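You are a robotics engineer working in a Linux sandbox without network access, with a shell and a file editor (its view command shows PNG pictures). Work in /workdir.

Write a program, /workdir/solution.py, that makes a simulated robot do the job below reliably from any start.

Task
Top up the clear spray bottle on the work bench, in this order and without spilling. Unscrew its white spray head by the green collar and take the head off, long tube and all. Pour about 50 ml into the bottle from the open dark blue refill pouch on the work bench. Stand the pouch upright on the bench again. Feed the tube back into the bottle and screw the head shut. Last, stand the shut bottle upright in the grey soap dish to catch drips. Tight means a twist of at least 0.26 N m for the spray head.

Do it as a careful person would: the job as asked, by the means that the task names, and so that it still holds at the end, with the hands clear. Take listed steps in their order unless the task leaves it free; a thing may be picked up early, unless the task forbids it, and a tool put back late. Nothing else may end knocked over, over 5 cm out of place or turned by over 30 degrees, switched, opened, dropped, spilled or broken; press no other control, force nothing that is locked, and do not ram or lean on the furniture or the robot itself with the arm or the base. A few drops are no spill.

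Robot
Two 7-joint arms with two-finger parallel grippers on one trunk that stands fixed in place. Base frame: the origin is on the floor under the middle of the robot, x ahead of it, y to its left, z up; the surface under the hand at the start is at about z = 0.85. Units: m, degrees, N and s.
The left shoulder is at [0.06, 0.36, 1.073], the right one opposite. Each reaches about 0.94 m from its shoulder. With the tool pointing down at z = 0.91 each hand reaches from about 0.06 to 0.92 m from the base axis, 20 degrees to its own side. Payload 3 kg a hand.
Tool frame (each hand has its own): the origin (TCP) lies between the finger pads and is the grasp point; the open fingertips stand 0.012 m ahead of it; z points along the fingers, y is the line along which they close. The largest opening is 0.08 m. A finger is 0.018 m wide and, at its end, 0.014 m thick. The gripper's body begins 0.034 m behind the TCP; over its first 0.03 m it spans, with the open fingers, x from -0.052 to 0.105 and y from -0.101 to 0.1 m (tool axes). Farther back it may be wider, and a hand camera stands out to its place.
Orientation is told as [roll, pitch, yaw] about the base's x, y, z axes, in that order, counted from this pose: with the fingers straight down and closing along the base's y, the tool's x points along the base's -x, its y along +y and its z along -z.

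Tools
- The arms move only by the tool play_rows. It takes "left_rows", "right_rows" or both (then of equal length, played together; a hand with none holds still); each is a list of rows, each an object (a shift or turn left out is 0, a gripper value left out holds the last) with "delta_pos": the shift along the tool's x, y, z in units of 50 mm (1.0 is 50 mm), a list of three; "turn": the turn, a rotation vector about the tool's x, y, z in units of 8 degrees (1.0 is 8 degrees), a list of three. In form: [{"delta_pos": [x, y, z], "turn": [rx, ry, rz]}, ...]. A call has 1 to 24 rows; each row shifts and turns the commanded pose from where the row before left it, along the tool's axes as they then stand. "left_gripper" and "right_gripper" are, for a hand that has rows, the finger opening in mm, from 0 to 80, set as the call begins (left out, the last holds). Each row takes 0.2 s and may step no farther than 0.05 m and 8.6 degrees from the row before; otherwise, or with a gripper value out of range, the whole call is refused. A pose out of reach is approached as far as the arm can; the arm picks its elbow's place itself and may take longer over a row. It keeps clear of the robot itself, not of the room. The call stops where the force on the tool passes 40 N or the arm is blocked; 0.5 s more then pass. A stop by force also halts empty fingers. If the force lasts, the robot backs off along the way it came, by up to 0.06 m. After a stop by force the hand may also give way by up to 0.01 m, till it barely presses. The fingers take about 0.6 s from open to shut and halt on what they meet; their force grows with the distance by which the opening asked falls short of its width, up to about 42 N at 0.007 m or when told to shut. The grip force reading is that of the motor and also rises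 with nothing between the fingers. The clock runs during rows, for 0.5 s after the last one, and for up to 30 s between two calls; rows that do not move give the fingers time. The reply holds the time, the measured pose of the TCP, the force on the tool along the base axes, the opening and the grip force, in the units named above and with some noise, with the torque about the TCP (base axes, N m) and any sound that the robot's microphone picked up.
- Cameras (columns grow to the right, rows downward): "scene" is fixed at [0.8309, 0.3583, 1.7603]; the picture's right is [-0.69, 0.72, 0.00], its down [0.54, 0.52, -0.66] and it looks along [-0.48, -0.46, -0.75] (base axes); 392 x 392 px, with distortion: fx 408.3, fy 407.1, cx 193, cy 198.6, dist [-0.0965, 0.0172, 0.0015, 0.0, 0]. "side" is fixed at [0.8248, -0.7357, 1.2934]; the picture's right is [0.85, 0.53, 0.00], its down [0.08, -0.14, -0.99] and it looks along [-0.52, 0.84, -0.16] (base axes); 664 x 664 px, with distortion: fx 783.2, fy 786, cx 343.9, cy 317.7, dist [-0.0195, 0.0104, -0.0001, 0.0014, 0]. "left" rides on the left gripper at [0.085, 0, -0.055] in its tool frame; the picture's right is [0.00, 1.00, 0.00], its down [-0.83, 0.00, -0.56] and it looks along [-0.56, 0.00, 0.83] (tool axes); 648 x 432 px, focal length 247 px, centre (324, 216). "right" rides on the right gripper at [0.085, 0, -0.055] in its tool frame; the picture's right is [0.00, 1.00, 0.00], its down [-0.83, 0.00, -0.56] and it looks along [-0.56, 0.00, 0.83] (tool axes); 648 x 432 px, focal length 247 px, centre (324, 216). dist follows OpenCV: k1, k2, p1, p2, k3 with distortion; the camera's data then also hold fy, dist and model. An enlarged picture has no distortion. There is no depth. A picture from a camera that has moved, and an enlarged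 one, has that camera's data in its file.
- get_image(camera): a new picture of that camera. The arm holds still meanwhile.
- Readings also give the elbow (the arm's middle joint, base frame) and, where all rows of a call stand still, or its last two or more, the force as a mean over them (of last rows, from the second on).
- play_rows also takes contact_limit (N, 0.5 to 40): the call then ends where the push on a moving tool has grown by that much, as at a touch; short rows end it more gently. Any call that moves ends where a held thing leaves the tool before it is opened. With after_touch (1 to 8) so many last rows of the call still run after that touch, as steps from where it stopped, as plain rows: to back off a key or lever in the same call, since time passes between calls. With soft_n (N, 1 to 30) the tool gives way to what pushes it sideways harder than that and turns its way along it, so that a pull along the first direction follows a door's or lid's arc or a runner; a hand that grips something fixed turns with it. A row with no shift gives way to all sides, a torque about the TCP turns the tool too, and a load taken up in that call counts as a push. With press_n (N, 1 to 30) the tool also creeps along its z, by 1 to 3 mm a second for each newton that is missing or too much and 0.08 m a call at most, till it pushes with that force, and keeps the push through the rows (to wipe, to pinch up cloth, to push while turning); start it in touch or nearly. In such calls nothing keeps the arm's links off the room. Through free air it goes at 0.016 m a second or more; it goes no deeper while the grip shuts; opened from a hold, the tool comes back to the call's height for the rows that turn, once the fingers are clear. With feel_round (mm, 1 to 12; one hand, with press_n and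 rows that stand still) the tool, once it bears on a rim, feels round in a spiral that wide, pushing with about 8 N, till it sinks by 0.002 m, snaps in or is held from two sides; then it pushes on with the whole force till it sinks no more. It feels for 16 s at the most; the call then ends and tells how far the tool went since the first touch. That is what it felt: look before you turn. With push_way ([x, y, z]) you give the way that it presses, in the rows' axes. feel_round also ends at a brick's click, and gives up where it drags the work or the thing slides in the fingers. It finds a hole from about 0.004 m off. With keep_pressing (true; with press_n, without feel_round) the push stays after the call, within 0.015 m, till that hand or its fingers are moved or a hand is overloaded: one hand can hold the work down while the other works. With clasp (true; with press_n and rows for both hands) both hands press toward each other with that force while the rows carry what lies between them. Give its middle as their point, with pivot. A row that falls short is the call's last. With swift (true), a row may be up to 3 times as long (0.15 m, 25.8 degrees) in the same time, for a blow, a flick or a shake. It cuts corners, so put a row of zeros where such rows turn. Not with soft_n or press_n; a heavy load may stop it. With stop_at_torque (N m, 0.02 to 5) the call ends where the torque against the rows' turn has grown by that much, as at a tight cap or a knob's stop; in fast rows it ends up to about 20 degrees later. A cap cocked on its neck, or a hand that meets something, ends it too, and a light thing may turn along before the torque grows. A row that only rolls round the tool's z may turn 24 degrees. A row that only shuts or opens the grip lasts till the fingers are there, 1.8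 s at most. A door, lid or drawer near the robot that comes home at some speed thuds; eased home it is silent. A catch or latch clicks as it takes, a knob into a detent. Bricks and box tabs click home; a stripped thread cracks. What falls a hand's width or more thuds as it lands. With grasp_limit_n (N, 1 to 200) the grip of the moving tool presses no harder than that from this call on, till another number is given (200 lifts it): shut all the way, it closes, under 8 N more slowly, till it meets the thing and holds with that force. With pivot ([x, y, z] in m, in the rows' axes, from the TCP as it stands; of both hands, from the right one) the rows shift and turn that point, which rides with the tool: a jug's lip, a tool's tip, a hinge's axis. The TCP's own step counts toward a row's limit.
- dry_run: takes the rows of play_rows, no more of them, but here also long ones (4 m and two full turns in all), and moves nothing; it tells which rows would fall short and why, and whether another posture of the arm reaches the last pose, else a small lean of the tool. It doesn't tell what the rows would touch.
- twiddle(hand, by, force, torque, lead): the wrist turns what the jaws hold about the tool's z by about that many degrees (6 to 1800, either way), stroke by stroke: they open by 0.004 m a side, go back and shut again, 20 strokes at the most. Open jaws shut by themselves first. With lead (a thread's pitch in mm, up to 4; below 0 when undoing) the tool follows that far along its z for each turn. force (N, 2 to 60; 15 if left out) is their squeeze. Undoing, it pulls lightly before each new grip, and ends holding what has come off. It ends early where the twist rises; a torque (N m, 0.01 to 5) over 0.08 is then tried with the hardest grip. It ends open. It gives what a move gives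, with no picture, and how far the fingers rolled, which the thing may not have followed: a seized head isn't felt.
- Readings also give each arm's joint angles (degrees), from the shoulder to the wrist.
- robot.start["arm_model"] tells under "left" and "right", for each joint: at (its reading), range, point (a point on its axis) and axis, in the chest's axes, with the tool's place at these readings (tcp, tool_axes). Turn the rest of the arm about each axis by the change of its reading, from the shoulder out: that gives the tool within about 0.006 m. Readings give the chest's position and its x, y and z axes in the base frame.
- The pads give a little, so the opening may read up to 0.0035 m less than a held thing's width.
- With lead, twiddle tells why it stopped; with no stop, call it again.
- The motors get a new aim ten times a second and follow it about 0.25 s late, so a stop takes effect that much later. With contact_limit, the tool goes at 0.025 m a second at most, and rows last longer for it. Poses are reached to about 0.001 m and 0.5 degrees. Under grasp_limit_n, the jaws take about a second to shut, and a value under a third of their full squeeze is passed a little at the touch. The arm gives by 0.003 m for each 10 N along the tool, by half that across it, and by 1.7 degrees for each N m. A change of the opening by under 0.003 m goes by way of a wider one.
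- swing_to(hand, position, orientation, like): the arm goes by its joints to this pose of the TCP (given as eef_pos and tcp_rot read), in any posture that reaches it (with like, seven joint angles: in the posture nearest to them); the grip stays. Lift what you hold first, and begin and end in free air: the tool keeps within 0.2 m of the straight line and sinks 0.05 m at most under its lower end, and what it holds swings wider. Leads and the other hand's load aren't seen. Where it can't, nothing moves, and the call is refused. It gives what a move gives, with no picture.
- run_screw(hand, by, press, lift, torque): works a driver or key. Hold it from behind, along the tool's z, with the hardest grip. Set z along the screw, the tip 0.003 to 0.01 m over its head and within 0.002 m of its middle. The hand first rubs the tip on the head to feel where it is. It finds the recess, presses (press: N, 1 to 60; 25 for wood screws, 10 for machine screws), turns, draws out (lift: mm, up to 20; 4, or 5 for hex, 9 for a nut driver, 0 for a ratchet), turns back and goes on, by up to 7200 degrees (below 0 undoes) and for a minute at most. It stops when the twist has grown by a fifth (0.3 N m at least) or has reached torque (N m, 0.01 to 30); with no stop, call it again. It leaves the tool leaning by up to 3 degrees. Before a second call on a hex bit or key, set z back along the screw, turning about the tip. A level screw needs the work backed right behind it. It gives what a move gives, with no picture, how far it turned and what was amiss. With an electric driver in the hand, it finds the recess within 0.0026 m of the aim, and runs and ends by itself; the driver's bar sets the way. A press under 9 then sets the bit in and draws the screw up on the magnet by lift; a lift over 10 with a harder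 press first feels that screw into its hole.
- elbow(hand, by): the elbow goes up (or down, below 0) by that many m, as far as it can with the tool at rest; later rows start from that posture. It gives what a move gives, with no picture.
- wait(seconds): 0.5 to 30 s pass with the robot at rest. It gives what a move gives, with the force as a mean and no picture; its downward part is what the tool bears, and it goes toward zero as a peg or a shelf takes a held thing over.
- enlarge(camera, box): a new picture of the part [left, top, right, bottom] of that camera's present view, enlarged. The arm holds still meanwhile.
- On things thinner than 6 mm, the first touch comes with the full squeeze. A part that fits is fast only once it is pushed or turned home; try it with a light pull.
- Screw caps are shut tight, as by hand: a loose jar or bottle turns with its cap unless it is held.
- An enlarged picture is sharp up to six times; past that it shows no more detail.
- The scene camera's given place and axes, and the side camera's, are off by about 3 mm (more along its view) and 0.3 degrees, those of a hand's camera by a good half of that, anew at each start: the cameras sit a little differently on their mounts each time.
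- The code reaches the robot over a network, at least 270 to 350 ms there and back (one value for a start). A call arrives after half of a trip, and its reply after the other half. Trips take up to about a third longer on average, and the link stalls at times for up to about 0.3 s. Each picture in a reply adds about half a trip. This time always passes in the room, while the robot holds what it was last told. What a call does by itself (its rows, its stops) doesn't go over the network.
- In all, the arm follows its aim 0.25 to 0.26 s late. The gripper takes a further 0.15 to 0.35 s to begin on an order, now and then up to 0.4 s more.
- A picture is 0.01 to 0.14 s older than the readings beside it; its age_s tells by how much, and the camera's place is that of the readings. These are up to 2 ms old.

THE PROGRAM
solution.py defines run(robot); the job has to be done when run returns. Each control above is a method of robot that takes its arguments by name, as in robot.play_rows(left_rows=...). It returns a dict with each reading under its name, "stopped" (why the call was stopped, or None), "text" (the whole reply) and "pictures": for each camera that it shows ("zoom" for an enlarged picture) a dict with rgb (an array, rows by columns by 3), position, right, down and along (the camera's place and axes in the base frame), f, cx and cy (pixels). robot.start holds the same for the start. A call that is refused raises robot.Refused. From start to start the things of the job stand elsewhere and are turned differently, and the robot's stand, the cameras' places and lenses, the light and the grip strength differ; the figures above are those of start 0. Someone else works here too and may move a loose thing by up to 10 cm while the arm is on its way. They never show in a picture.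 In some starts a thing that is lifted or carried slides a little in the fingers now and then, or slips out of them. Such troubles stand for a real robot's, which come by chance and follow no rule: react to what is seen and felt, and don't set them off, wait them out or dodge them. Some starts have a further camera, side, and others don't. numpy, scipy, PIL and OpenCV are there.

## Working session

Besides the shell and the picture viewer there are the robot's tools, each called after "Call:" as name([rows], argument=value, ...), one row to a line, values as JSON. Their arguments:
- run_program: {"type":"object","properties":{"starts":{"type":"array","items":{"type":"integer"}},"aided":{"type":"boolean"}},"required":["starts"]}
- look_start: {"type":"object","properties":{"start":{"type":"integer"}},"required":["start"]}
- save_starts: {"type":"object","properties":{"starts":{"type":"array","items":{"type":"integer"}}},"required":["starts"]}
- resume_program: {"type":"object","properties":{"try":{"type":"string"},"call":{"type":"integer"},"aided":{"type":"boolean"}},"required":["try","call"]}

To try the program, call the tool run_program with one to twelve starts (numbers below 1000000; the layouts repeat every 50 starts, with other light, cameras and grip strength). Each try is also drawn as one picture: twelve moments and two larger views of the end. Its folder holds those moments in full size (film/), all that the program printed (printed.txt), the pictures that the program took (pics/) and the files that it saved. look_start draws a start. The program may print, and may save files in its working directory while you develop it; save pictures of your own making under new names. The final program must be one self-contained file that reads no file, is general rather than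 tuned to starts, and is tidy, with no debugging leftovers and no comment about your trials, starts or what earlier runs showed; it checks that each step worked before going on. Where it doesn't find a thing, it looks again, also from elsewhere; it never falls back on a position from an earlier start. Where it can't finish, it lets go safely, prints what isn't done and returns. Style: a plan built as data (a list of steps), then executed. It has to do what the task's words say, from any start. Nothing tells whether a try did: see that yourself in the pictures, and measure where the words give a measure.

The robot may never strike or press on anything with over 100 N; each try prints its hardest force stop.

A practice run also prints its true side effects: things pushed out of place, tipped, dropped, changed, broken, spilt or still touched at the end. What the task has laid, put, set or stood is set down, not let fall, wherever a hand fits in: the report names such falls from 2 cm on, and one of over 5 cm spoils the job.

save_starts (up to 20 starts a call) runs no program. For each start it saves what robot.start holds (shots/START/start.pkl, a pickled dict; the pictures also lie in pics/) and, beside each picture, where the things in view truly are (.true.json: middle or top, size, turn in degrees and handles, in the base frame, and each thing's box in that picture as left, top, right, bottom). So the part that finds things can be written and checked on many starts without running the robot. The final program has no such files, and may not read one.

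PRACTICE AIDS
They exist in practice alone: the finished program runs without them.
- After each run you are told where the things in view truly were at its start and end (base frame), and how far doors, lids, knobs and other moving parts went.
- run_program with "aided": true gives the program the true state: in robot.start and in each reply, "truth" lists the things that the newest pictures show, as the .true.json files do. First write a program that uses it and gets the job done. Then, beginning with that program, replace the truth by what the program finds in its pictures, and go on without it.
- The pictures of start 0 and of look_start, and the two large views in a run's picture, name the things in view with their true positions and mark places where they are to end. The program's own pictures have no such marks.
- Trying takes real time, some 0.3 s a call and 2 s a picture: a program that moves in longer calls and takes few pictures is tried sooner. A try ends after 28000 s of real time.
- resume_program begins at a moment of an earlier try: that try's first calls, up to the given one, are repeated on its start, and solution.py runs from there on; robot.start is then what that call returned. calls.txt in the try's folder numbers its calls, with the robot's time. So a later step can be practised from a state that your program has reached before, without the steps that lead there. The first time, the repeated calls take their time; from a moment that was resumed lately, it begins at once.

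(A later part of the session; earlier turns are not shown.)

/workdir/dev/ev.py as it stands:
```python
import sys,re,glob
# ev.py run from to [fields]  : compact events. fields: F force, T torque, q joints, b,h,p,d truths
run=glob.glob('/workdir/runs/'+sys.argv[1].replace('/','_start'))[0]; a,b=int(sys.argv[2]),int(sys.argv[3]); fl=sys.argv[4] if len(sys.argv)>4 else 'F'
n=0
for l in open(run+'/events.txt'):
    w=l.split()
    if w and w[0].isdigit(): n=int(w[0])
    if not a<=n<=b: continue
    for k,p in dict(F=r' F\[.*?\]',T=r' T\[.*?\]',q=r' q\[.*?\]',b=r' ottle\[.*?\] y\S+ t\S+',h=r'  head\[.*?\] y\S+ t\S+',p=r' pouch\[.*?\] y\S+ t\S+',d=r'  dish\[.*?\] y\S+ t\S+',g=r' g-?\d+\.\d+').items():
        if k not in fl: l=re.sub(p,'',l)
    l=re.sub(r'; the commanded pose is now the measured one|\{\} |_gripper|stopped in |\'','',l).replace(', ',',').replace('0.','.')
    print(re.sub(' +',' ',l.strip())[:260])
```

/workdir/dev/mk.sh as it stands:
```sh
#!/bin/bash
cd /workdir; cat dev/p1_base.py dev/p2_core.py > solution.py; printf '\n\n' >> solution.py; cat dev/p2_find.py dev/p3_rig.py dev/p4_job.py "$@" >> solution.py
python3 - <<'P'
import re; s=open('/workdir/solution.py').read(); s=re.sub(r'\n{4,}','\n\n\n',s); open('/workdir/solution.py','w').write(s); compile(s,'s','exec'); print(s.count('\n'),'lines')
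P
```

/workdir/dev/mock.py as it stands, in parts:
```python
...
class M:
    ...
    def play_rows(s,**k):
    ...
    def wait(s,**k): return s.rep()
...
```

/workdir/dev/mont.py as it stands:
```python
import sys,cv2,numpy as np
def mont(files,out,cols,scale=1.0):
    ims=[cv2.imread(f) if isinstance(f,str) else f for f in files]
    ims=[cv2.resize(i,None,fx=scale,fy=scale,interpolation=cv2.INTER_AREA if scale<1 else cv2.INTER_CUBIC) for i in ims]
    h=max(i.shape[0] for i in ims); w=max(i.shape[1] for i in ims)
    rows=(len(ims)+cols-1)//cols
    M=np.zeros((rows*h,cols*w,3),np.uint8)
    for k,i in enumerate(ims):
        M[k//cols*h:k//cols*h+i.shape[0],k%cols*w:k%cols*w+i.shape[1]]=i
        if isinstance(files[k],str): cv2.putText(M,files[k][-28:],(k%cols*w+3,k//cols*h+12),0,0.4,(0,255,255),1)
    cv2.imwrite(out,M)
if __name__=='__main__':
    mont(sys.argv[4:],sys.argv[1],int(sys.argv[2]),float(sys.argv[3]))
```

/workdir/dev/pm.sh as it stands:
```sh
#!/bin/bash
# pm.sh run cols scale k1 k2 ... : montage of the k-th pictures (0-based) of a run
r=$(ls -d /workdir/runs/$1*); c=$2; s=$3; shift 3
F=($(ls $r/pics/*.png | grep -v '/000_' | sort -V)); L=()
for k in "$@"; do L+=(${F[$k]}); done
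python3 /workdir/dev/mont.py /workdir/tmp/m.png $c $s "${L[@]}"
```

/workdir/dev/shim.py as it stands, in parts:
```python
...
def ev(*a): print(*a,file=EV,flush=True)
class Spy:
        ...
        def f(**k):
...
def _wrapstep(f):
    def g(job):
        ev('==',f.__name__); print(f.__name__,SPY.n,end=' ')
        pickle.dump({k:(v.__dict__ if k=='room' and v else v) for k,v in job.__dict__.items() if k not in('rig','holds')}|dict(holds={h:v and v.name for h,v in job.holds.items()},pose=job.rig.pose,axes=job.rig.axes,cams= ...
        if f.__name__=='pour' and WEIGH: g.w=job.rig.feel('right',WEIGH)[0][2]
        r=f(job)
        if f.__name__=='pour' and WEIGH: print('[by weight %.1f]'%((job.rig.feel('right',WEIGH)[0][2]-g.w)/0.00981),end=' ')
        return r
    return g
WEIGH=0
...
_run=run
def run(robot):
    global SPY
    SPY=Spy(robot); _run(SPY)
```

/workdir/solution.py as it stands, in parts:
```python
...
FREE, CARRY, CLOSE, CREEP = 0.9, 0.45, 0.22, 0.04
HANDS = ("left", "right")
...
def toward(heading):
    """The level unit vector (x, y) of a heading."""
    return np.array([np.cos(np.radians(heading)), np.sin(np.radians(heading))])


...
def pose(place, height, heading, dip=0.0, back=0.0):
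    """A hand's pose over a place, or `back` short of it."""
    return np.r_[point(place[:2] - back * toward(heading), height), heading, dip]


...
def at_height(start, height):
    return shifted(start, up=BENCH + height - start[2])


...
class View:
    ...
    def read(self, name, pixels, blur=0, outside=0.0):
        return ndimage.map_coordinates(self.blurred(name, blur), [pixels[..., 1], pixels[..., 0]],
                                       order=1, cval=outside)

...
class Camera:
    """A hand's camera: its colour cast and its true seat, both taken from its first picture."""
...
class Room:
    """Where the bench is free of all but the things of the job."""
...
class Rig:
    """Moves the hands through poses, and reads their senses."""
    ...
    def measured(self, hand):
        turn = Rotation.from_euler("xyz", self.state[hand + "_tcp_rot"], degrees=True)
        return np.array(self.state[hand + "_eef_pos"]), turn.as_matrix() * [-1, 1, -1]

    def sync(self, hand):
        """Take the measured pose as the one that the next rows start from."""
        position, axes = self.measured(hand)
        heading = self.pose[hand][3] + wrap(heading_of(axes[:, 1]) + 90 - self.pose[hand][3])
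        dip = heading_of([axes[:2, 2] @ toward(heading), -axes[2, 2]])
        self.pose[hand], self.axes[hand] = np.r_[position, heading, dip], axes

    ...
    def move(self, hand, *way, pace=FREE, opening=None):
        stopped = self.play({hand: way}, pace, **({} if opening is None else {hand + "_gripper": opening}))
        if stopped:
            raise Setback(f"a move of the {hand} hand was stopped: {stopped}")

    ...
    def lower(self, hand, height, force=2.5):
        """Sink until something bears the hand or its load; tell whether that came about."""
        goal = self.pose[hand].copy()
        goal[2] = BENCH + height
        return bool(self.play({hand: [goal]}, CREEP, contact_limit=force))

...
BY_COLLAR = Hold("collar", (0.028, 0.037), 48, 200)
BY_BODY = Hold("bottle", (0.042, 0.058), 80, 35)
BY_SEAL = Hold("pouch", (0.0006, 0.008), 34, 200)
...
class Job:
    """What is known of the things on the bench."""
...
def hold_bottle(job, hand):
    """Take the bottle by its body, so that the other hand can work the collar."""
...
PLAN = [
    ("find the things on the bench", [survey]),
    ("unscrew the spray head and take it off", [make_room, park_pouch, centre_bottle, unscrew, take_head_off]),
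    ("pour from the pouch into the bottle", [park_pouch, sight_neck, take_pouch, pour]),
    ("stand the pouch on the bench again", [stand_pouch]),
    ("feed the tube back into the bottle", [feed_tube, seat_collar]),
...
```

View /workdir/tmp/m.png

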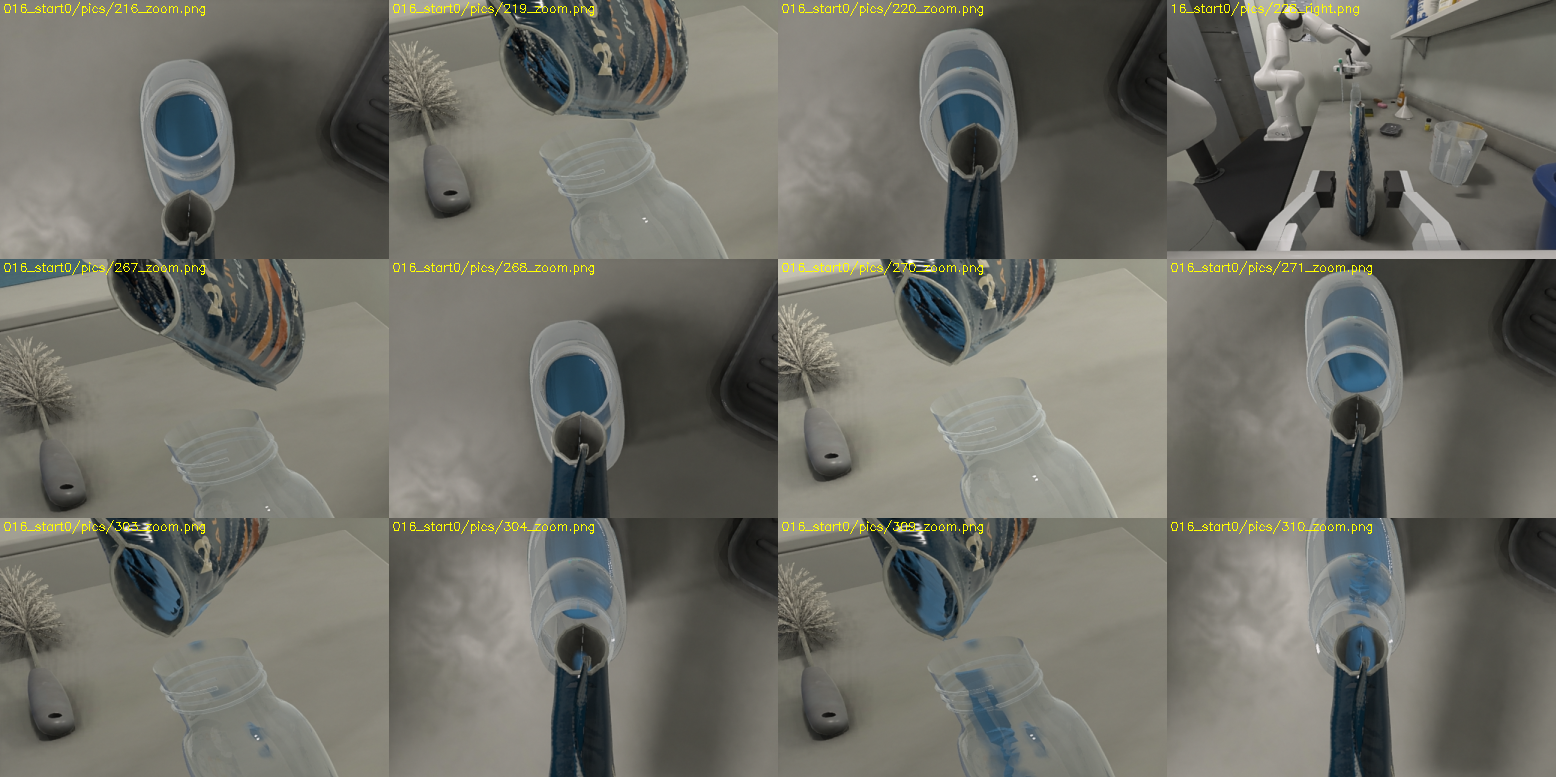

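```bash
cd /workdir && sed -i "s/.replace('0.','.')/; l=re.sub(r'(?<![0-9])0\\\\.','.',l)/" dev/ev.py && cat > dev/slides.py <<'E'
import sys,re,glob,numpy as np
# relative motion of held things, and moves of loose things
for run in sorted(glob.glob('/workdir/runs/'+sys.argv[1])):
    print(run[-11:],end=': '); prev={}; last={}; W={}
    for l in open(run+'/events.txt'):
        T={k:(np.array(eval(p)),float(y),float(t)) for k,p,y,t in re.findall(r'(ottle|head|pouch|dish)(\[.*?\]) y(\S+) t(\S+)',l)}
        if not T: continue
        n=l.split()[0]; near=set()
        for h,p,w,g in re.findall(r'([LR]) (\[.*?\]) F.*? w(\S+) g(\S+)',l):
            p=np.array(eval(p)); w=float(w); k='pouch' if 0.0005<w<0.02 else 'head' if 0.028<w<0.04 else 'ottle'
            held=float(g)>10
            if held or W.get(h): near|={k,W.get(h)}|({'head','ottle'} if {k,W.get(h)}&{'head','ottle'} else set())
            W[h]=k if held else None
            if held and k in T:
                d=np.linalg.norm(T[k][0]-p)
                if h in prev and abs(d-prev[h])>0.0025: print(f'{n}{h}:{k} slid {1000*(d-prev[h]):.0f} t{T[k][2]:.0f}',end='; ')
                prev[h]=d
            else: prev.pop(h,None)
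        for k in T:
            if k in last and k not in near and np.linalg.norm(T[k][0]-last[k][0])>0.006: print(f'{n}:{k} MOVED {np.round(1000*(T[k][0]-last[k][0]))} {T[k][1]-last[k][1]:.0f}deg',end='; ')
            last[k]=T[k]
    print()
E
python3 dev/slides.py '01[456]*'; python3 dev/ev.py 016/12 24 40 b | cut -c1-130; python3 dev/ev.py 016/7 199 256 bh | grep 'SEE\|STOP' | sed 's/row.*got//' | cut -c1-170; dev/pm.sh 016_start7 4 0.6 $(grep 'SEE neck \[[0-9]*\] \|SEE neck \[[0-9]*, ' runs/016_start7/events.txt | tail -10 | sed 's/SEE neck \[\([0-9, ]*\)\].*/\1/' | tr -d , | tr '\n' ' ' | cut -d' ' -f1,3-10,12-14)
```

```text
/014_start1: 14:pouch MOVED [ 0. -1. 30.] 0deg; 15:pouch MOVED [  33. -219.   -1.] 0deg; 17:pouch MOVED [  0.   0. -29.] 0deg; 37:ottle MOVED [ 0. -1. 31.] 0deg; 37:head MOVED [ 0.  0. 31.] 0deg; 38:ottle MOVED [-64.   2.  -1.] 0deg; 38:head MOVED [-64.   1.  -1.] 0deg; 39:ottle MOVED [  1.   0. -30.] 0deg; 39:head MOVED [  1.   0. -30.] 0deg; 128:head MOVED [ -3.   0. 123.] 0deg; 129:head MOVED [ -2.   1. 122.] 0deg; 130:head MOVED [-24. 185.   0.] -57deg; 131:head MOVED [  -9.   75. -200.] -22deg; 163:pouch MOVED [ 1.  1. 34.] 0deg; 165:pouch MOVED [ 14. 178.  15.] 0deg; 166:pouch MOVED [ 8. 97. 34.] 0deg; 167:pouch MOVED [ 6. 32. 58.] 0deg; 210:pouch MOVED [ 3. 11.  0.] -1deg; 325:pouch MOVED [ -3. -18. -31.] 1deg; 367:pouch MOVED [ -6. -27. -56.] 0deg; 368:pouch MOVED [  -8. -100.  -30.] 0deg; 369:pouch MOVED [ -14. -180.  -13.] 0deg; 370:pouch MOVED [  0.   1. -32.] -1deg; 371:pouch MOVED [ 1.  6. -4.] 1deg; 375:head MOVED [  8. -74. 200.] 23deg; 376:head MOVED [  21. -186.    0.] 57deg; 383:head MOVED [  1.   1. -23.] 0deg; 384:head MOVED [ -1.   0. -23.] 0deg; 385:head MOVED [   9.   -2. -171.] 0deg; 387:head MOVED [  1.   0. -18.] 0deg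; 
015_start16: 264R:ottle slid 3 t2; 
015_start18: 
015_start37: 
/015_start5: 22:pouch MOVED [231.  51.   2.] -76deg; 25:ottle MOVED [ 0.  9. -2.] 0deg; 25:head MOVED [ 0. 11. -2.] 0deg; 25:pouch MOVED [17. 12.  0.] 17deg; 26:pouch MOVED [-36. -23.  -2.] -8deg; 
/016_start0: 15R:pouch slid 24 t0; 17R:ottle slid 381 t0; 34R:ottle slid 405 t0; 173R:pouch slid 14 t0; 
016_start12: 33L:head slid 20 t5; 37:ottle MOVED [ 1.  9. -2.] 0deg; 37:head MOVED [ 2. 12. -2.] 0deg; 
/016_start5: 
/016_start7: 
25 61.0 R [.3908,-.35,1.2505] w.0338 | ottle[.368,.1,.969] y-90.0 t0
26 65.0 L [.4687,.2003,1.2497] w.0802 | ottle[.368,.1,.969] y-90.0 t0
SEE head [6] [.3686,.101,269.6721,.0] .32 err [.6,2.0] 0
28 dry every row is in reach
29 68.9 L [.3831,.1799,1.0791] w.0802 | ottle[.368,.1,.969] y-90.0 t0
SEE collar [7] [.3692,.101,269.6721,.0] .47 err [1.2,2.0] 0
31 72.3 {left: 48} L [.3683,.1014,1.0788] w.0482 | ottle[.368,.1,.969] y-90.0 t0
32 74.4 {left: 0,grasp_limit_n: 200} L [.3683,.1016,1.0789] w.0325 | ottle[.368,.1,.969] y-90.0 t0
33 77.0 L [.369,.1015,1.1086] w.0324 | ottle[.37,.105,.979] y-91.0 t5
34 79.0 L [.4491,.0902,1.1086] w.0324 | ottle[.45,.094,.979] y-90.0 t5
35 81.3 {contact_limit: 2.5} L [.4496,.0894,1.1008] w.0324 STOP row 8 (left hand): the force on the tool changed by as much as was
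36 83.2 {left: 48,grasp_limit_n: 200} L [.4496,.0894,1.1008] w.048 | ottle[.451,.094,.971] y-90.0 t4
37 85.2 L [.4627,.1698,1.1009] w.048 | ottle[.452,.103,.969] y-90.0 t0
SEE collar [8] [.4528,.1043,270.81,.0] .39 err [.8,1.3] 1
39 90.7 {left: 80} L [.3605,.3815,1.4196] w.0798 | ottle[.452,.103,.969] y-90.0 t0
SEE neck [52,53] [.4493,.0518,739.9261,.0] .27 err [-.7,-.2] 109
SEE tip [52,53] [.4467,.0476,739.9261,.258] .46 err [-3.3,-4.4] 109
SEE neck [54,55] [.4494,.0517,739.9261,.0] .18 err [-.6,-.3] 109
SEE held [54,55] [.4477,.0506,.0,.0463] .43 err [-1.3,-.4] 16
210 448.4 {contact_limit: 2.5} L [.4488,.0519,1.0995] w.0325 STOP  | ottle[.45,.052,.969] y-89.0 t0 head[.45,.052
212 452.5 {contact_limit: 2.5} L [.451,.0525,1.0996] w.0325 STOP  | ottle[.45,.052,.969] y-89.0 t0 head[.452,.052
214 456.6 {contact_limit: 2.5} L [.4516,.0527,1.0995] w.0325 STOP  | ottle[.45,.052,.969] y-89.0 t0 head[.452,.05
216 460.8 {contact_limit: 2.5} L [.449,.0546,1.0998] w.0325 STOP  | ottle[.45,.052,.969] y-89.0 t0 head[.449,.054
218 464.9 {contact_limit: 2.5} L [.448,.0521,1.0996] w.0325 STOP  | ottle[.45,.052,.969] y-89.0 t0 head[.449,.052
220 468.9 {contact_limit: 2.5} L [.4489,.0506,1.0997] w.0325 STOP  | ottle[.45,.052,.969] y-89.0 t0 head[.449,.05
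222 473.3 {contact_limit: 2.5} L [.4506,.051,1.0995] w.0325 STOP  | ottle[.45,.052,.969] y-89.0 t0 head[.451,.05,
224 477.2 {contact_limit: 2.5} L [.453,.052,1.0996] w.0325 STOP  | ottle[.45,.052,.969] y-89.0 t0 head[.454,.051,
226 481.4 {contact_limit: 2.5} L [.4514,.0545,1.0995] w.0325 STOP  | ottle[.45,.052,.969] y-89.0 t0 head[.452,.05
228 485.4 {contact_limit: 2.5} L [.448,.0553,1.1] w.0325 STOP  | ottle[.45,.051,.969] y-89.0 t0 head[.448,.056,1.
230 489.5 {contact_limit: 2.5} L [.4473,.0515,1.0996] w.0325 STOP  | ottle[.45,.052,.969] y-89.0 t0 head[.448,.05
232 493.6 {contact_limit: 2.5} L [.4483,.0508,1.0995] w.0325 STOP  | ottle[.45,.052,.969] y-89.0 t0 head[.449,.05
234 497.7 {contact_limit: 2.5} L [.4515,.0493,1.0996] w.0325 STOP  | ottle[.45,.052,.969] y-89.0 t0 head[.452,.04
SEE bottle [56,57] [.4563,.0587,270.2866,.0] .28 err [6.3,6.7] -1
SEE pouch [56,57] [.3999,-.3874,77.7325,.0] .5 err [.9,.6] 1
SEE dish [56,57] [.6225,.2183,95.7871,.0] .7 err [-.5,1.3] -1
SEE neck [58,59] [.4494,.0518,739.9261,.0] .26 err [-.6,-.2] 109
SEE tip [58,59] [.4545,.0545,739.9261,.258] .44 err [4.5,2.5] 109
SEE neck [60,61] [.4493,.0513,739.9261,.0] .17 err [-.7,-.7] 109
SEE held [60,61] [.4484,.0512,.0,.0471] .4 err [-1.6,.2] 16
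255 558.0 {contact_limit: 2.5} L [.4499,.0507,1.0838] w.0325 STOP  | ottle[.45,.05,.969] y-89.0 t0 head[.451,.05
```

View /workdir/tmp/m.png

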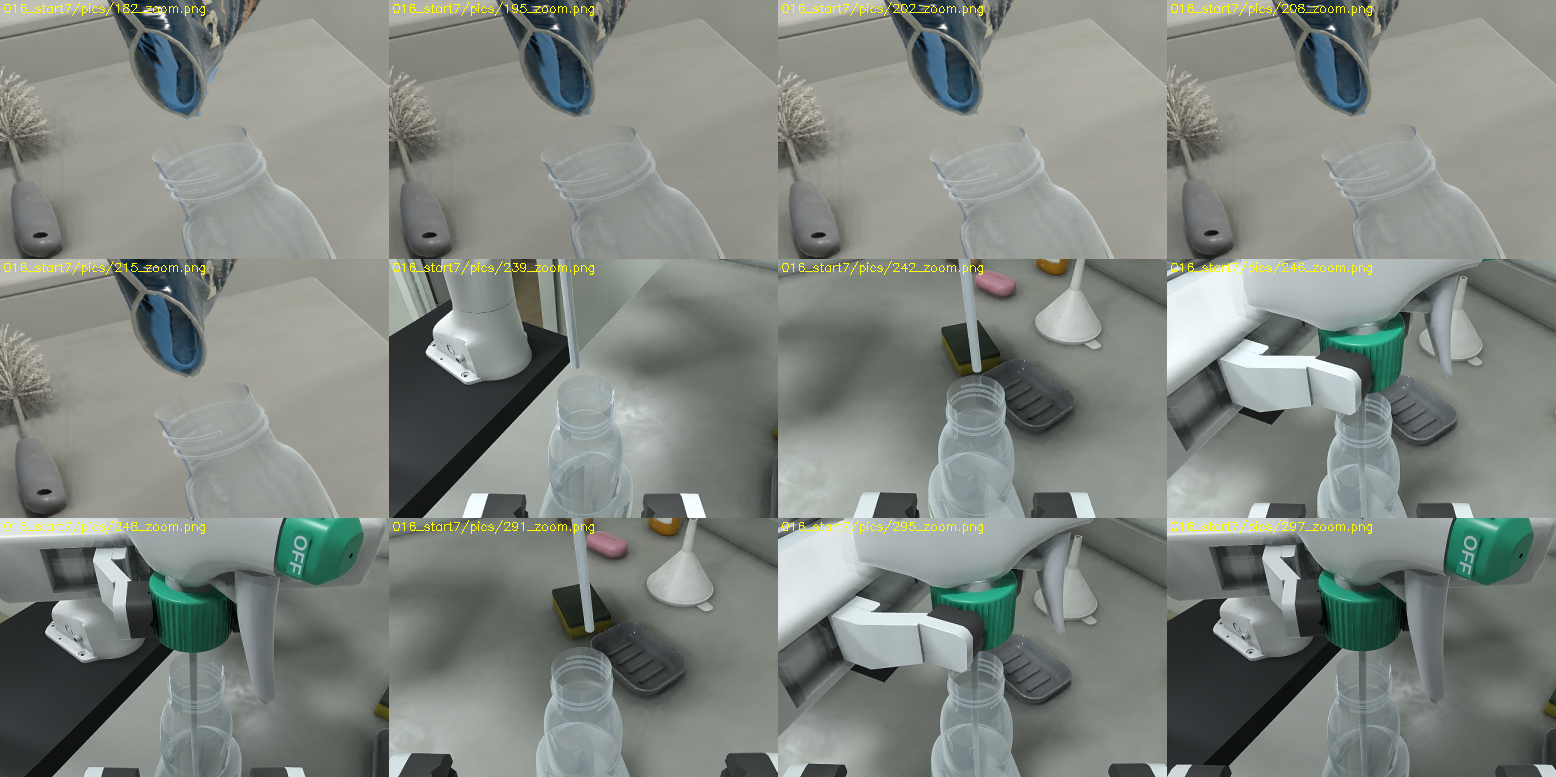

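```bash
cd /workdir && cat > dev/res.py <<'E'
# res.py run call [experiment.py] : build a solution.py that resumes with the saved job state
import sys,base64,subprocess,re
run='/workdir/runs/'+sys.argv[1].replace('/','_start'); n=int(sys.argv[2])
blob=base64.b64encode(__import__('zlib').compress(open(f'{run}/job_{n}.pkl','rb').read())).decode()
steps=re.findall(r'(\w+) (\d+) ',open(run+'/printed.txt').read()); step=[s for s,k in steps if int(k)==n][-1]
code=f'''
import base64,zlib
ST=pickle.loads(zlib.decompress(base64.b64decode("{blob}")))
def restore(robot):
    global SPY
    SPY=Spy(robot); SPY.n={n}
    rig=Rig.__new__(Rig); rig.robot=SPY; rig.state=SPY.wait(seconds=0.5); rig.pose=ST['pose']; rig.axes=ST['axes']; rig.camera={{}}
    for h in HANDS:
        c=rig.camera[h]=Camera(SPY.get_image(camera=h)['pictures'][h],*rig.measured(h)); c.balance,c.offset=ST['cams'][h]; PIC[0]+=1
    job=Job.__new__(Job); job.__dict__.update(ST); job.rig=rig; job.room=Room.__new__(Room); job.room.__dict__.update(ST['room'])
    job.holds={{h:v and [k for k in (BY_COLLAR,BY_BODY,BY_SEAL) if k.name==v][0] for h,v in ST['holds'].items()}}
    return job
'''
if len(sys.argv)>3: code+=open(sys.argv[3]).read()
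else: code+=f'''
def run(robot):
    global Job
    job=restore(robot); Job=lambda r:job
    k=[i for i,(n,fs) in enumerate(PLAN) if "{step}" in [f.name for f in fs]][0]; del PLAN[:k]
    fs=PLAN[0][1]; j=[f.name for f in fs].index("{step}")
    def once(f):
        def g(job):
            if g.done: f(job)
            g.done=True
        g.done=False; return g
    fs[:j]=map(once,fs[:j]); _run(SPY)
'''
open('/workdir/tmp/res_tail.py','w').write(code); subprocess.run(['/workdir/dev/mk.sh','dev/shim.py','tmp/res_tail.py']); print(step)
E
sed -i 's/^    return g$/    g.name=f.__name__; return g/' dev/shim.py
cat > tmp/e1.py <<'E'
def run(robot):
    job=restore(robot); rig=job.rig; ang=rig.pose['left'][3:]; c=np.array([.4497,.0521]); rng=np.random.default_rng(0)
    def trial(tag,r,**k):
        a=rng.uniform(0,360); b=np.array(TR['spray bottle']['centre'][:2])
        rig.move('left',at_height(rig.pose['left'],.258),pose(b+r*toward(a),.258,*ang),pace=2*CREEP)
        z0=TR['spray bottle']['centre'][2]
        rig.lower('left',.225); z1=rig.pose['left'][2]; t=rig.state['time']
        rig.state=SPY.play_rows(left_rows=[{}]*3,push_way=[-1,0,0],**k); rig.sync('left')
        print(tag,r,k,'bz',z0,'z',round(z1,4),round(rig.pose['left'][2],4),'dt',round(rig.state['time']-t,1),np.round(1000*(TR['spray bottle']['centre'][:2]-b)),TR['spray bottle']['tilt'],TR['spray head']['tilt'],(rig.state['stopped'] or '')[:150])
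        ev(rig.state['text'][:400])
    for r in (.002,.002): trial('free',r,press_n=3,feel_round=4)
    rig.move('left',at_height(rig.pose['left'],.258),pace=2*CREEP)
    hold_bottle(job,'right')
    for p in (3,6):
        for r in (.0015,.002,.003): trial('held',r,press_n=p,feel_round=5)
E
python3 dev/res.py 016/7 204 tmp/e1.py; sed -n 203,207p runs/016_start7/calls.txt | cut -c1-100
```

```text
1335 lines
seat_collar
203 433.8 s play_rows
204 438.0 s play_rows
205 439.4 s play_rows
206 439.7 s enlarge
207 442.7 s play_rows
```

Call:
resume_program(try="016_start7", call=204, aided=true)

```text
start 7: the program ran to its end; ended at 613 s after 32 calls; force stops 0; side effects: spray bench is still touched; spray bench/cap is still touched; picture: runs/017_start7/film.png
truly, at the start (base frame, m): spray bottle middle [0.48, 0.153, 0.969], turned -90.0 degrees; open refill pouch middle [0.689, 0.02, 0.975], turned 163.0 degrees; bench top top [0.635, -0.02, 0.85], turned -90.0 degrees; soap dish middle [0.623, 0.217, 0.862], turned 97.0 degrees; spray nozzle middle [0.48, 0.105, 1.12], turned to 90.0 degrees (shut 0.0, open 90.0); spray head middle [0.48, 0.152, 0.999], turned -90.0 degrees; trigger middle [0.48, 0.119, 1.088], turned to -0.0 degrees (shut 0.0, open 19.0); soda crystals tub middle [0.92, 0.33, 1.405], turned -89.0 degrees; fabric softener middle [0.92, 0.5, 1.473], turned -98.0 degrees; lid middle [0.92, 0.33, 1.466], turned -89.0 degrees
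truly, at the end (base frame, m): spray bottle middle [0.455, 0.046, 0.989], turned -90.0 degrees; open refill pouch middle [0.399, -0.388, 0.975], turned 77.0 degrees; bench top top [0.635, -0.02, 0.85], turned -90.0 degrees; soap dish middle [0.623, 0.217, 0.862], turned 97.0 degrees; spray head middle [0.455, 0.044, 1.024], turned -15.0 degrees; trigger middle [0.488, 0.033, 1.112], turned to -0.0 degrees (shut 0.0, open 19.0); spray nozzle middle [0.502, 0.029, 1.144], turned to 90.0 degrees (shut 0.0, open 90.0); measuring jug middle [0.69, -0.217, 0.922], turned -120.0 degrees; scouring sponge middle [0.61, 0.35, 0.865]; vial cap middle [0.82, 0.103, 0.904], turned -90.0 degrees; oil vial middle [0.82, 0.103, 0.879], turned -90.0 degrees; plastic tumbler middle [0.87, -0.077, 0.896], turned -90.0 degrees
truly, parts that move: spray nozzle turns from 0 (shut) to 90 (open) degrees: 90 at the start, 90 to 90 on the way, 90 at the end; trigger turns from 0 (shut) to 19 (open) degrees: -0 at the start, -0 to -0 on the way, -0 at the end; middle bench drawer slides from 0 (shut) to 340 (open) mm: 0 at the start, 0 to 0 on the way, 0 at the end; right bench drawer slides from 0 (shut) to 340 (open) mm: 0 at the start, 0 to 0 on the way, 0 at the end
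free 0.002 {'press_n': 3, 'feel_round': 4} bz 0.969 z 1.0997 1.0997 dt 17.4 [0. 0.] 0 0 
free 0.002 {'press_n': 3, 'feel_round': 4} bz 0.969 z 1.0995 1.0838 dt 7.5 [-1.  0.] 0 0 stopped in row 3 (left hand): it sank and bears again, or is held from two sides; the commanded pose is now the measured one
held 0.0015 {'press_n': 3, 'feel_round': 5} bz 0.993 z 1.1074 1.1062 dt 17.4 [ 1. -2.] 1 1 
held 0.002 {'press_n': 3, 'feel_round': 5} bz 0.993 z 1.1068 1.1062 dt 17.5 [1. 2.] 1 1 
held 0.003 {'press_n': 3, 'feel_round': 5} bz 0.992 z 1.1069 1.106 dt 17.4 [ 2. -3.] 1 1 
held 0.0015 {'press_n': 6, 'feel_round': 5} bz 0.993 z 1.1066 1.1054 dt 17.4 [ 0. -1.] 1 1 
held 0.002 {'press_n': 6, 'feel_round': 5} bz 0.992 z 1.1056 1.1047 dt 17.4 [2. 2.] 1 1 
held 0.003 {'press_n': 6, 'feel_round': 5} bz 0.991 z 1.1055 1.1041 dt 17.4 [ 0. -3.] 2 2
```

```bash
cd /workdir/dev; ls; wc -l p*.py; cat p1_base.py p2_core.py
```

```text
data.py
ed.py
ev.py
lib.py
mk.sh
mock.py
mont.py
p1_base.py
p2_core.py
p2_find.py
p3_rig.py
p4_job.py
p4_old.py
pm.sh
reach.py
reach2.py
rect.py
res.py
shim.py
shim_truth.py
slides.py
summ.py
t_cal.py
t_find.py
t_misc.py
t_pad.py
t_room.py
t_room0.py
   97 p1_base.py
  131 p2_core.py
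  260 p2_find.py
  119 p3_rig.py
  643 p4_job.py
  532 p4_old.py
 1782 total
"""Top up a spray bottle from a refill pouch with a two-armed robot.

Units are metres, degrees and newtons, and heights count from the bench top.
A hand's pose is [x, y, z, heading, dip]: the fingers point along the heading,
tipped down by the dip, and close along a level line. The job is the list PLAN
at the end of this file.
"""
from typing import NamedTuple

import cv2
import numpy as np
from numpy.linalg import norm
from scipy import ndimage, optimize
from scipy.spatial.transform import Rotation

BENCH = 0.85
UP = np.array([0.0, 0.0, 1.0])

# The spray bottle and its head.
COLLAR_HEIGHT = 0.229
MOUTH_HEIGHT = 0.238
TUBE_LENGTH = 0.217        # from the collar's middle
TUBE_BEND = 0.008          # of the tip, toward the nozzle
TUBE_CLEAR = MOUTH_HEIGHT + TUBE_LENGTH + 0.02
THREAD_PITCH = 0.0032
THREAD_LENGTH = 0.004      # how far the head rises until it is loose

# The pouch: distances from its middle toward its mouth, and heights.
POUCH_LIP = np.array([0.063, 0.0, 0.2345])
POUR_PINCH = (-0.043, 0.232)
LIFT_PINCH = 0.235

DISH_FLOOR = 0.009

# Paces, as shares of the longest row that the robot takes.
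FREE, CARRY, CLOSE, CREEP = 0.9, 0.45, 0.22, 0.04

HANDS = ("left", "right")
OTHER = {"left": "right", "right": "left"}
INWARD = {"left": -90.0, "right": 90.0}


class Setback(Exception):
    """A step did not work."""


# ---------------------------------------------------------------- geometry

def toward(heading):
    """The level unit vector (x, y) of a heading."""
    return np.array([np.cos(np.radians(heading)), np.sin(np.radians(heading))])


def heading_of(vector):
    return np.degrees(np.arctan2(vector[1], vector[0]))


def wrap(angle, period=360.0):
    return (angle + period / 2) % period - period / 2


def point(place, height):
    return np.array([place[0], place[1], BENCH + height])


def tool_axes(heading, dip):
    along = np.r_[toward(heading) * np.cos(np.radians(dip)), -np.sin(np.radians(dip))]
    across = np.r_[toward(heading - 90), 0.0]
    return np.column_stack([np.cross(across, along), across, along])


def pose(place, height, heading, dip=0.0, back=0.0):
    """A hand's pose over a place, or `back` short of it."""
    return np.r_[point(place[:2] - back * toward(heading), height), heading, dip]


def shifted(start, by=(0.0, 0.0), up=0.0):
    return start + np.r_[by, up, 0.0, 0.0]


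def at_height(start, height):
    return shifted(start, up=BENCH + height - start[2])


def aloft(start):
    """A pose raised, if need be, until the whole hand is above the spray head."""
    return at_height(start, max(start[2] - BENCH, 0.31 + 0.09 * abs(np.cos(np.radians(start[4])))))


def arc(start, centre, angle, rise=0.0):
    """The poses of a hand that swings round an upright axis."""
    reach = start[:2] - centre[:2]
    return [np.r_[centre[:2] + norm(reach) * toward(heading_of(reach) + share * angle),
                  start[2] + share * rise, start[3] + share * angle, start[4]]
            for share in np.linspace(0, 1, 17)[1:]]


# ---------------------------------------------------------------- pictures

def ramp(value, low, high):
    return np.clip((value - low) / (high - low), 0, 1)


class View:
    """One picture with its camera, and maps of what its pixels look like."""

    def __init__(self, picture, balance, offset):
        self.axes = np.array([picture["right"], picture["down"], picture["along"]])
        self.position = picture["position"] + offset @ self.axes
        self.focal = picture["f"]
        self.centre = np.array([picture["cx"], picture["cy"]]) - 0.5
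        self.rgb = cv2.GaussianBlur(np.float32(picture["rgb"] * balance), (0, 0), 0.6)
        self.maps = {}

    def feature(self, name):
        hue, saturation, value = cv2.split(cv2.cvtColor(self.rgb + 0.03, cv2.COLOR_RGB2HSV))
        if name == "light":
            return np.log(self.rgb[..., 0] + 0.1)
        if name == "dark":
            return ramp(value, 0.75, 0.35)
        if name == "green":
            return ramp(abs(hue - 160), 28, 16) * ramp(saturation, 0.15, 0.6)
        if name == "blue":
            return ramp(abs(hue - 204), 20, 12) * ramp(saturation, 0.1, 0.35)
        if name == "line":
            light = self.blurred("light", 0)
            width = 2 * round(self.focal / 100) + 3
            return ramp(cv2.morphologyEx(light, cv2.MORPH_TOPHAT, np.ones((width, width))), 0.05, 0.6)
        if name == "bare":
            levels = cv2.GaussianBlur(np.log(self.rgb + 0.1), (0, 0), 0.8)
            edges = np.hypot(*np.gradient(levels, axis=(0, 1))).max(axis=2) > 0.03
            busy = cv2.morphologyEx(np.uint8(edges | (saturation > 0.3)), cv2.MORPH_CLOSE, np.ones((11, 11)))
            patches = ndimage.label(busy == 0)[0]
            return np.float32((busy == 0) & (np.bincount(patches.ravel())[patches] > 5000))
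        # Clear plastic and the grey dish are a shade bluer than the bench and the walls.
        tint = cv2.GaussianBlur(self.rgb[..., 2] - self.rgb[..., 0], (0, 0), 0.8)
        if name == "clear":
            return ramp(tint - np.median(tint), -0.03, 0.17)
        ground = cv2.medianBlur(np.uint8(255 * ramp(tint, -0.2, 0.2)), 121) / 255 * 0.4 - 0.2
        return np.float32(ramp((tint - ground) / value, 0.015, 0.075) * ramp(saturation, 0.3, 0.2))

    def blurred(self, name, blur):
        if (name, blur) not in self.maps:
            self.maps[name, blur] = (cv2.GaussianBlur(self.blurred(name, 0), (0, 0), blur)
                                     if blur else self.feature(name))
        return self.maps[name, blur]

    def project(self, points):
        local = (points - self.position) @ self.axes.T
        return self.centre + self.focal * local[..., :2] / np.maximum(local[..., 2:], 0.01)

    def pixels(self, length, at):
        """Roughly how many pixels a length covers at a point, and at least one."""
        count = length * self.focal / max((at - self.position) @ self.axes[2], 0.05)
        return 2 ** (round(2 * np.log2(np.clip(count, 1, 45))) / 2)

    def read(self, name, pixels, blur=0, outside=0.0):
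        return ndimage.map_coordinates(self.blurred(name, blur), [pixels[..., 1], pixels[..., 0]],
                                       order=1, cval=outside)

    def sample(self, name, points, slack):
        """The mean of a feature over a set of points, or over each of many sets."""
        blur = self.pixels(slack, points.reshape(-1, 3).mean(axis=0))
        return self.read(name, self.project(points), blur).mean(axis=-1)

    def contrast(self, name, shape, slack):
        """How much more of a feature lies inside a convex shape's outline than outside, all round."""
        reach = self.pixels(slack, shape[0])
        corners = cv2.convexHull(np.float32(self.project(shape)))[:, 0]
        sides = np.roll(corners, -1, axis=0) - corners
        lengths = norm(sides, axis=1) + 1e-6
        ends = np.cumsum(lengths)
        along = (np.arange(120) + 0.5) / 120 * ends[-1]
        side = np.searchsorted(ends, along)
        ahead = (sides / lengths[:, None])[side]
        spots = corners[side] + ahead * (along - (ends - lengths)[side])[:, None]
        out = reach * ahead[:, ::-1] * [1, -1]
        inner, outer = self.read(name, np.stack([spots - out, spots + out]), 0.6 * reach, np.nan)
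        return np.nan_to_num(inner - outer).mean()


def refine(score, seeds, freedom, slacks):
    """Climb from each seed to the best score(values, slack), with less and less slack; give the best values."""
    def climb(values):
        for slack in slacks:
            steps = slack * np.diag(freedom)[np.flatnonzero(freedom)]
            simplex = np.vstack([np.zeros(len(steps)), np.eye(len(steps))])
            best = optimize.minimize(
                lambda change: -score(values + change @ steps, slack), simplex[0], method="Nelder-Mead",
                options={"initial_simplex": simplex, "xatol": 0.06, "fatol": 1, "maxfev": 250})
            values = values + best.x @ steps
        return values

    return max(map(climb, seeds), key=lambda values: score(values, slacks[-1]))


# The corners of a wide open finger's dark pad, in the tool's axes.
PAD = np.array([[5, 51.4, 12.4], [5, 40.8, 12.4], [-7, 40.2, 12], [-13, 42, -2.9],
                [-13, 50.3, -3.5], [5, 51.4, -2.5]]) / 1000


class Camera:
    """A hand's camera: its colour cast and its true seat, both taken from its first picture."""

    def __init__(self, picture, tool, axes):
        self.balance = 1 / np.median(picture["rgb"].reshape(-1, 3), axis=0)
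        in_tool = {key: axes.T @ picture[key] for key in ("right", "down", "along")}
        in_tool["position"] = axes.T @ (picture["position"] - tool)
        self.mount = View({**picture, **in_tool}, self.balance, np.zeros(3))

        def score(offset, slack):
            return sum(self.mount.contrast("dark", pad - offset @ self.mount.axes, slack)
                       for pad in (PAD, PAD * [1, -1, 1]))

        self.offset = refine(score, [np.zeros(3)], (1, 1, 1), (0.0015, 0.0005))

    def view(self, picture):
        return View(picture, self.balance, self.offset)

    def box(self, at, span):
        """The part of the picture that shows `span` to all sides of a point in the tool's axes."""
        size = np.array(self.mount.rgb.shape[1::-1])
        depth = max((at - self.mount.position) @ self.mount.axes[2], 0.05)
        half = size / 2 * np.clip(2 * span * self.mount.focal / depth / size[1], 1 / 6, 0.9)
        middle = np.clip(self.mount.project(at), half, size - half)
        return [int(edge) for edge in np.r_[middle - half, middle + half]]
```

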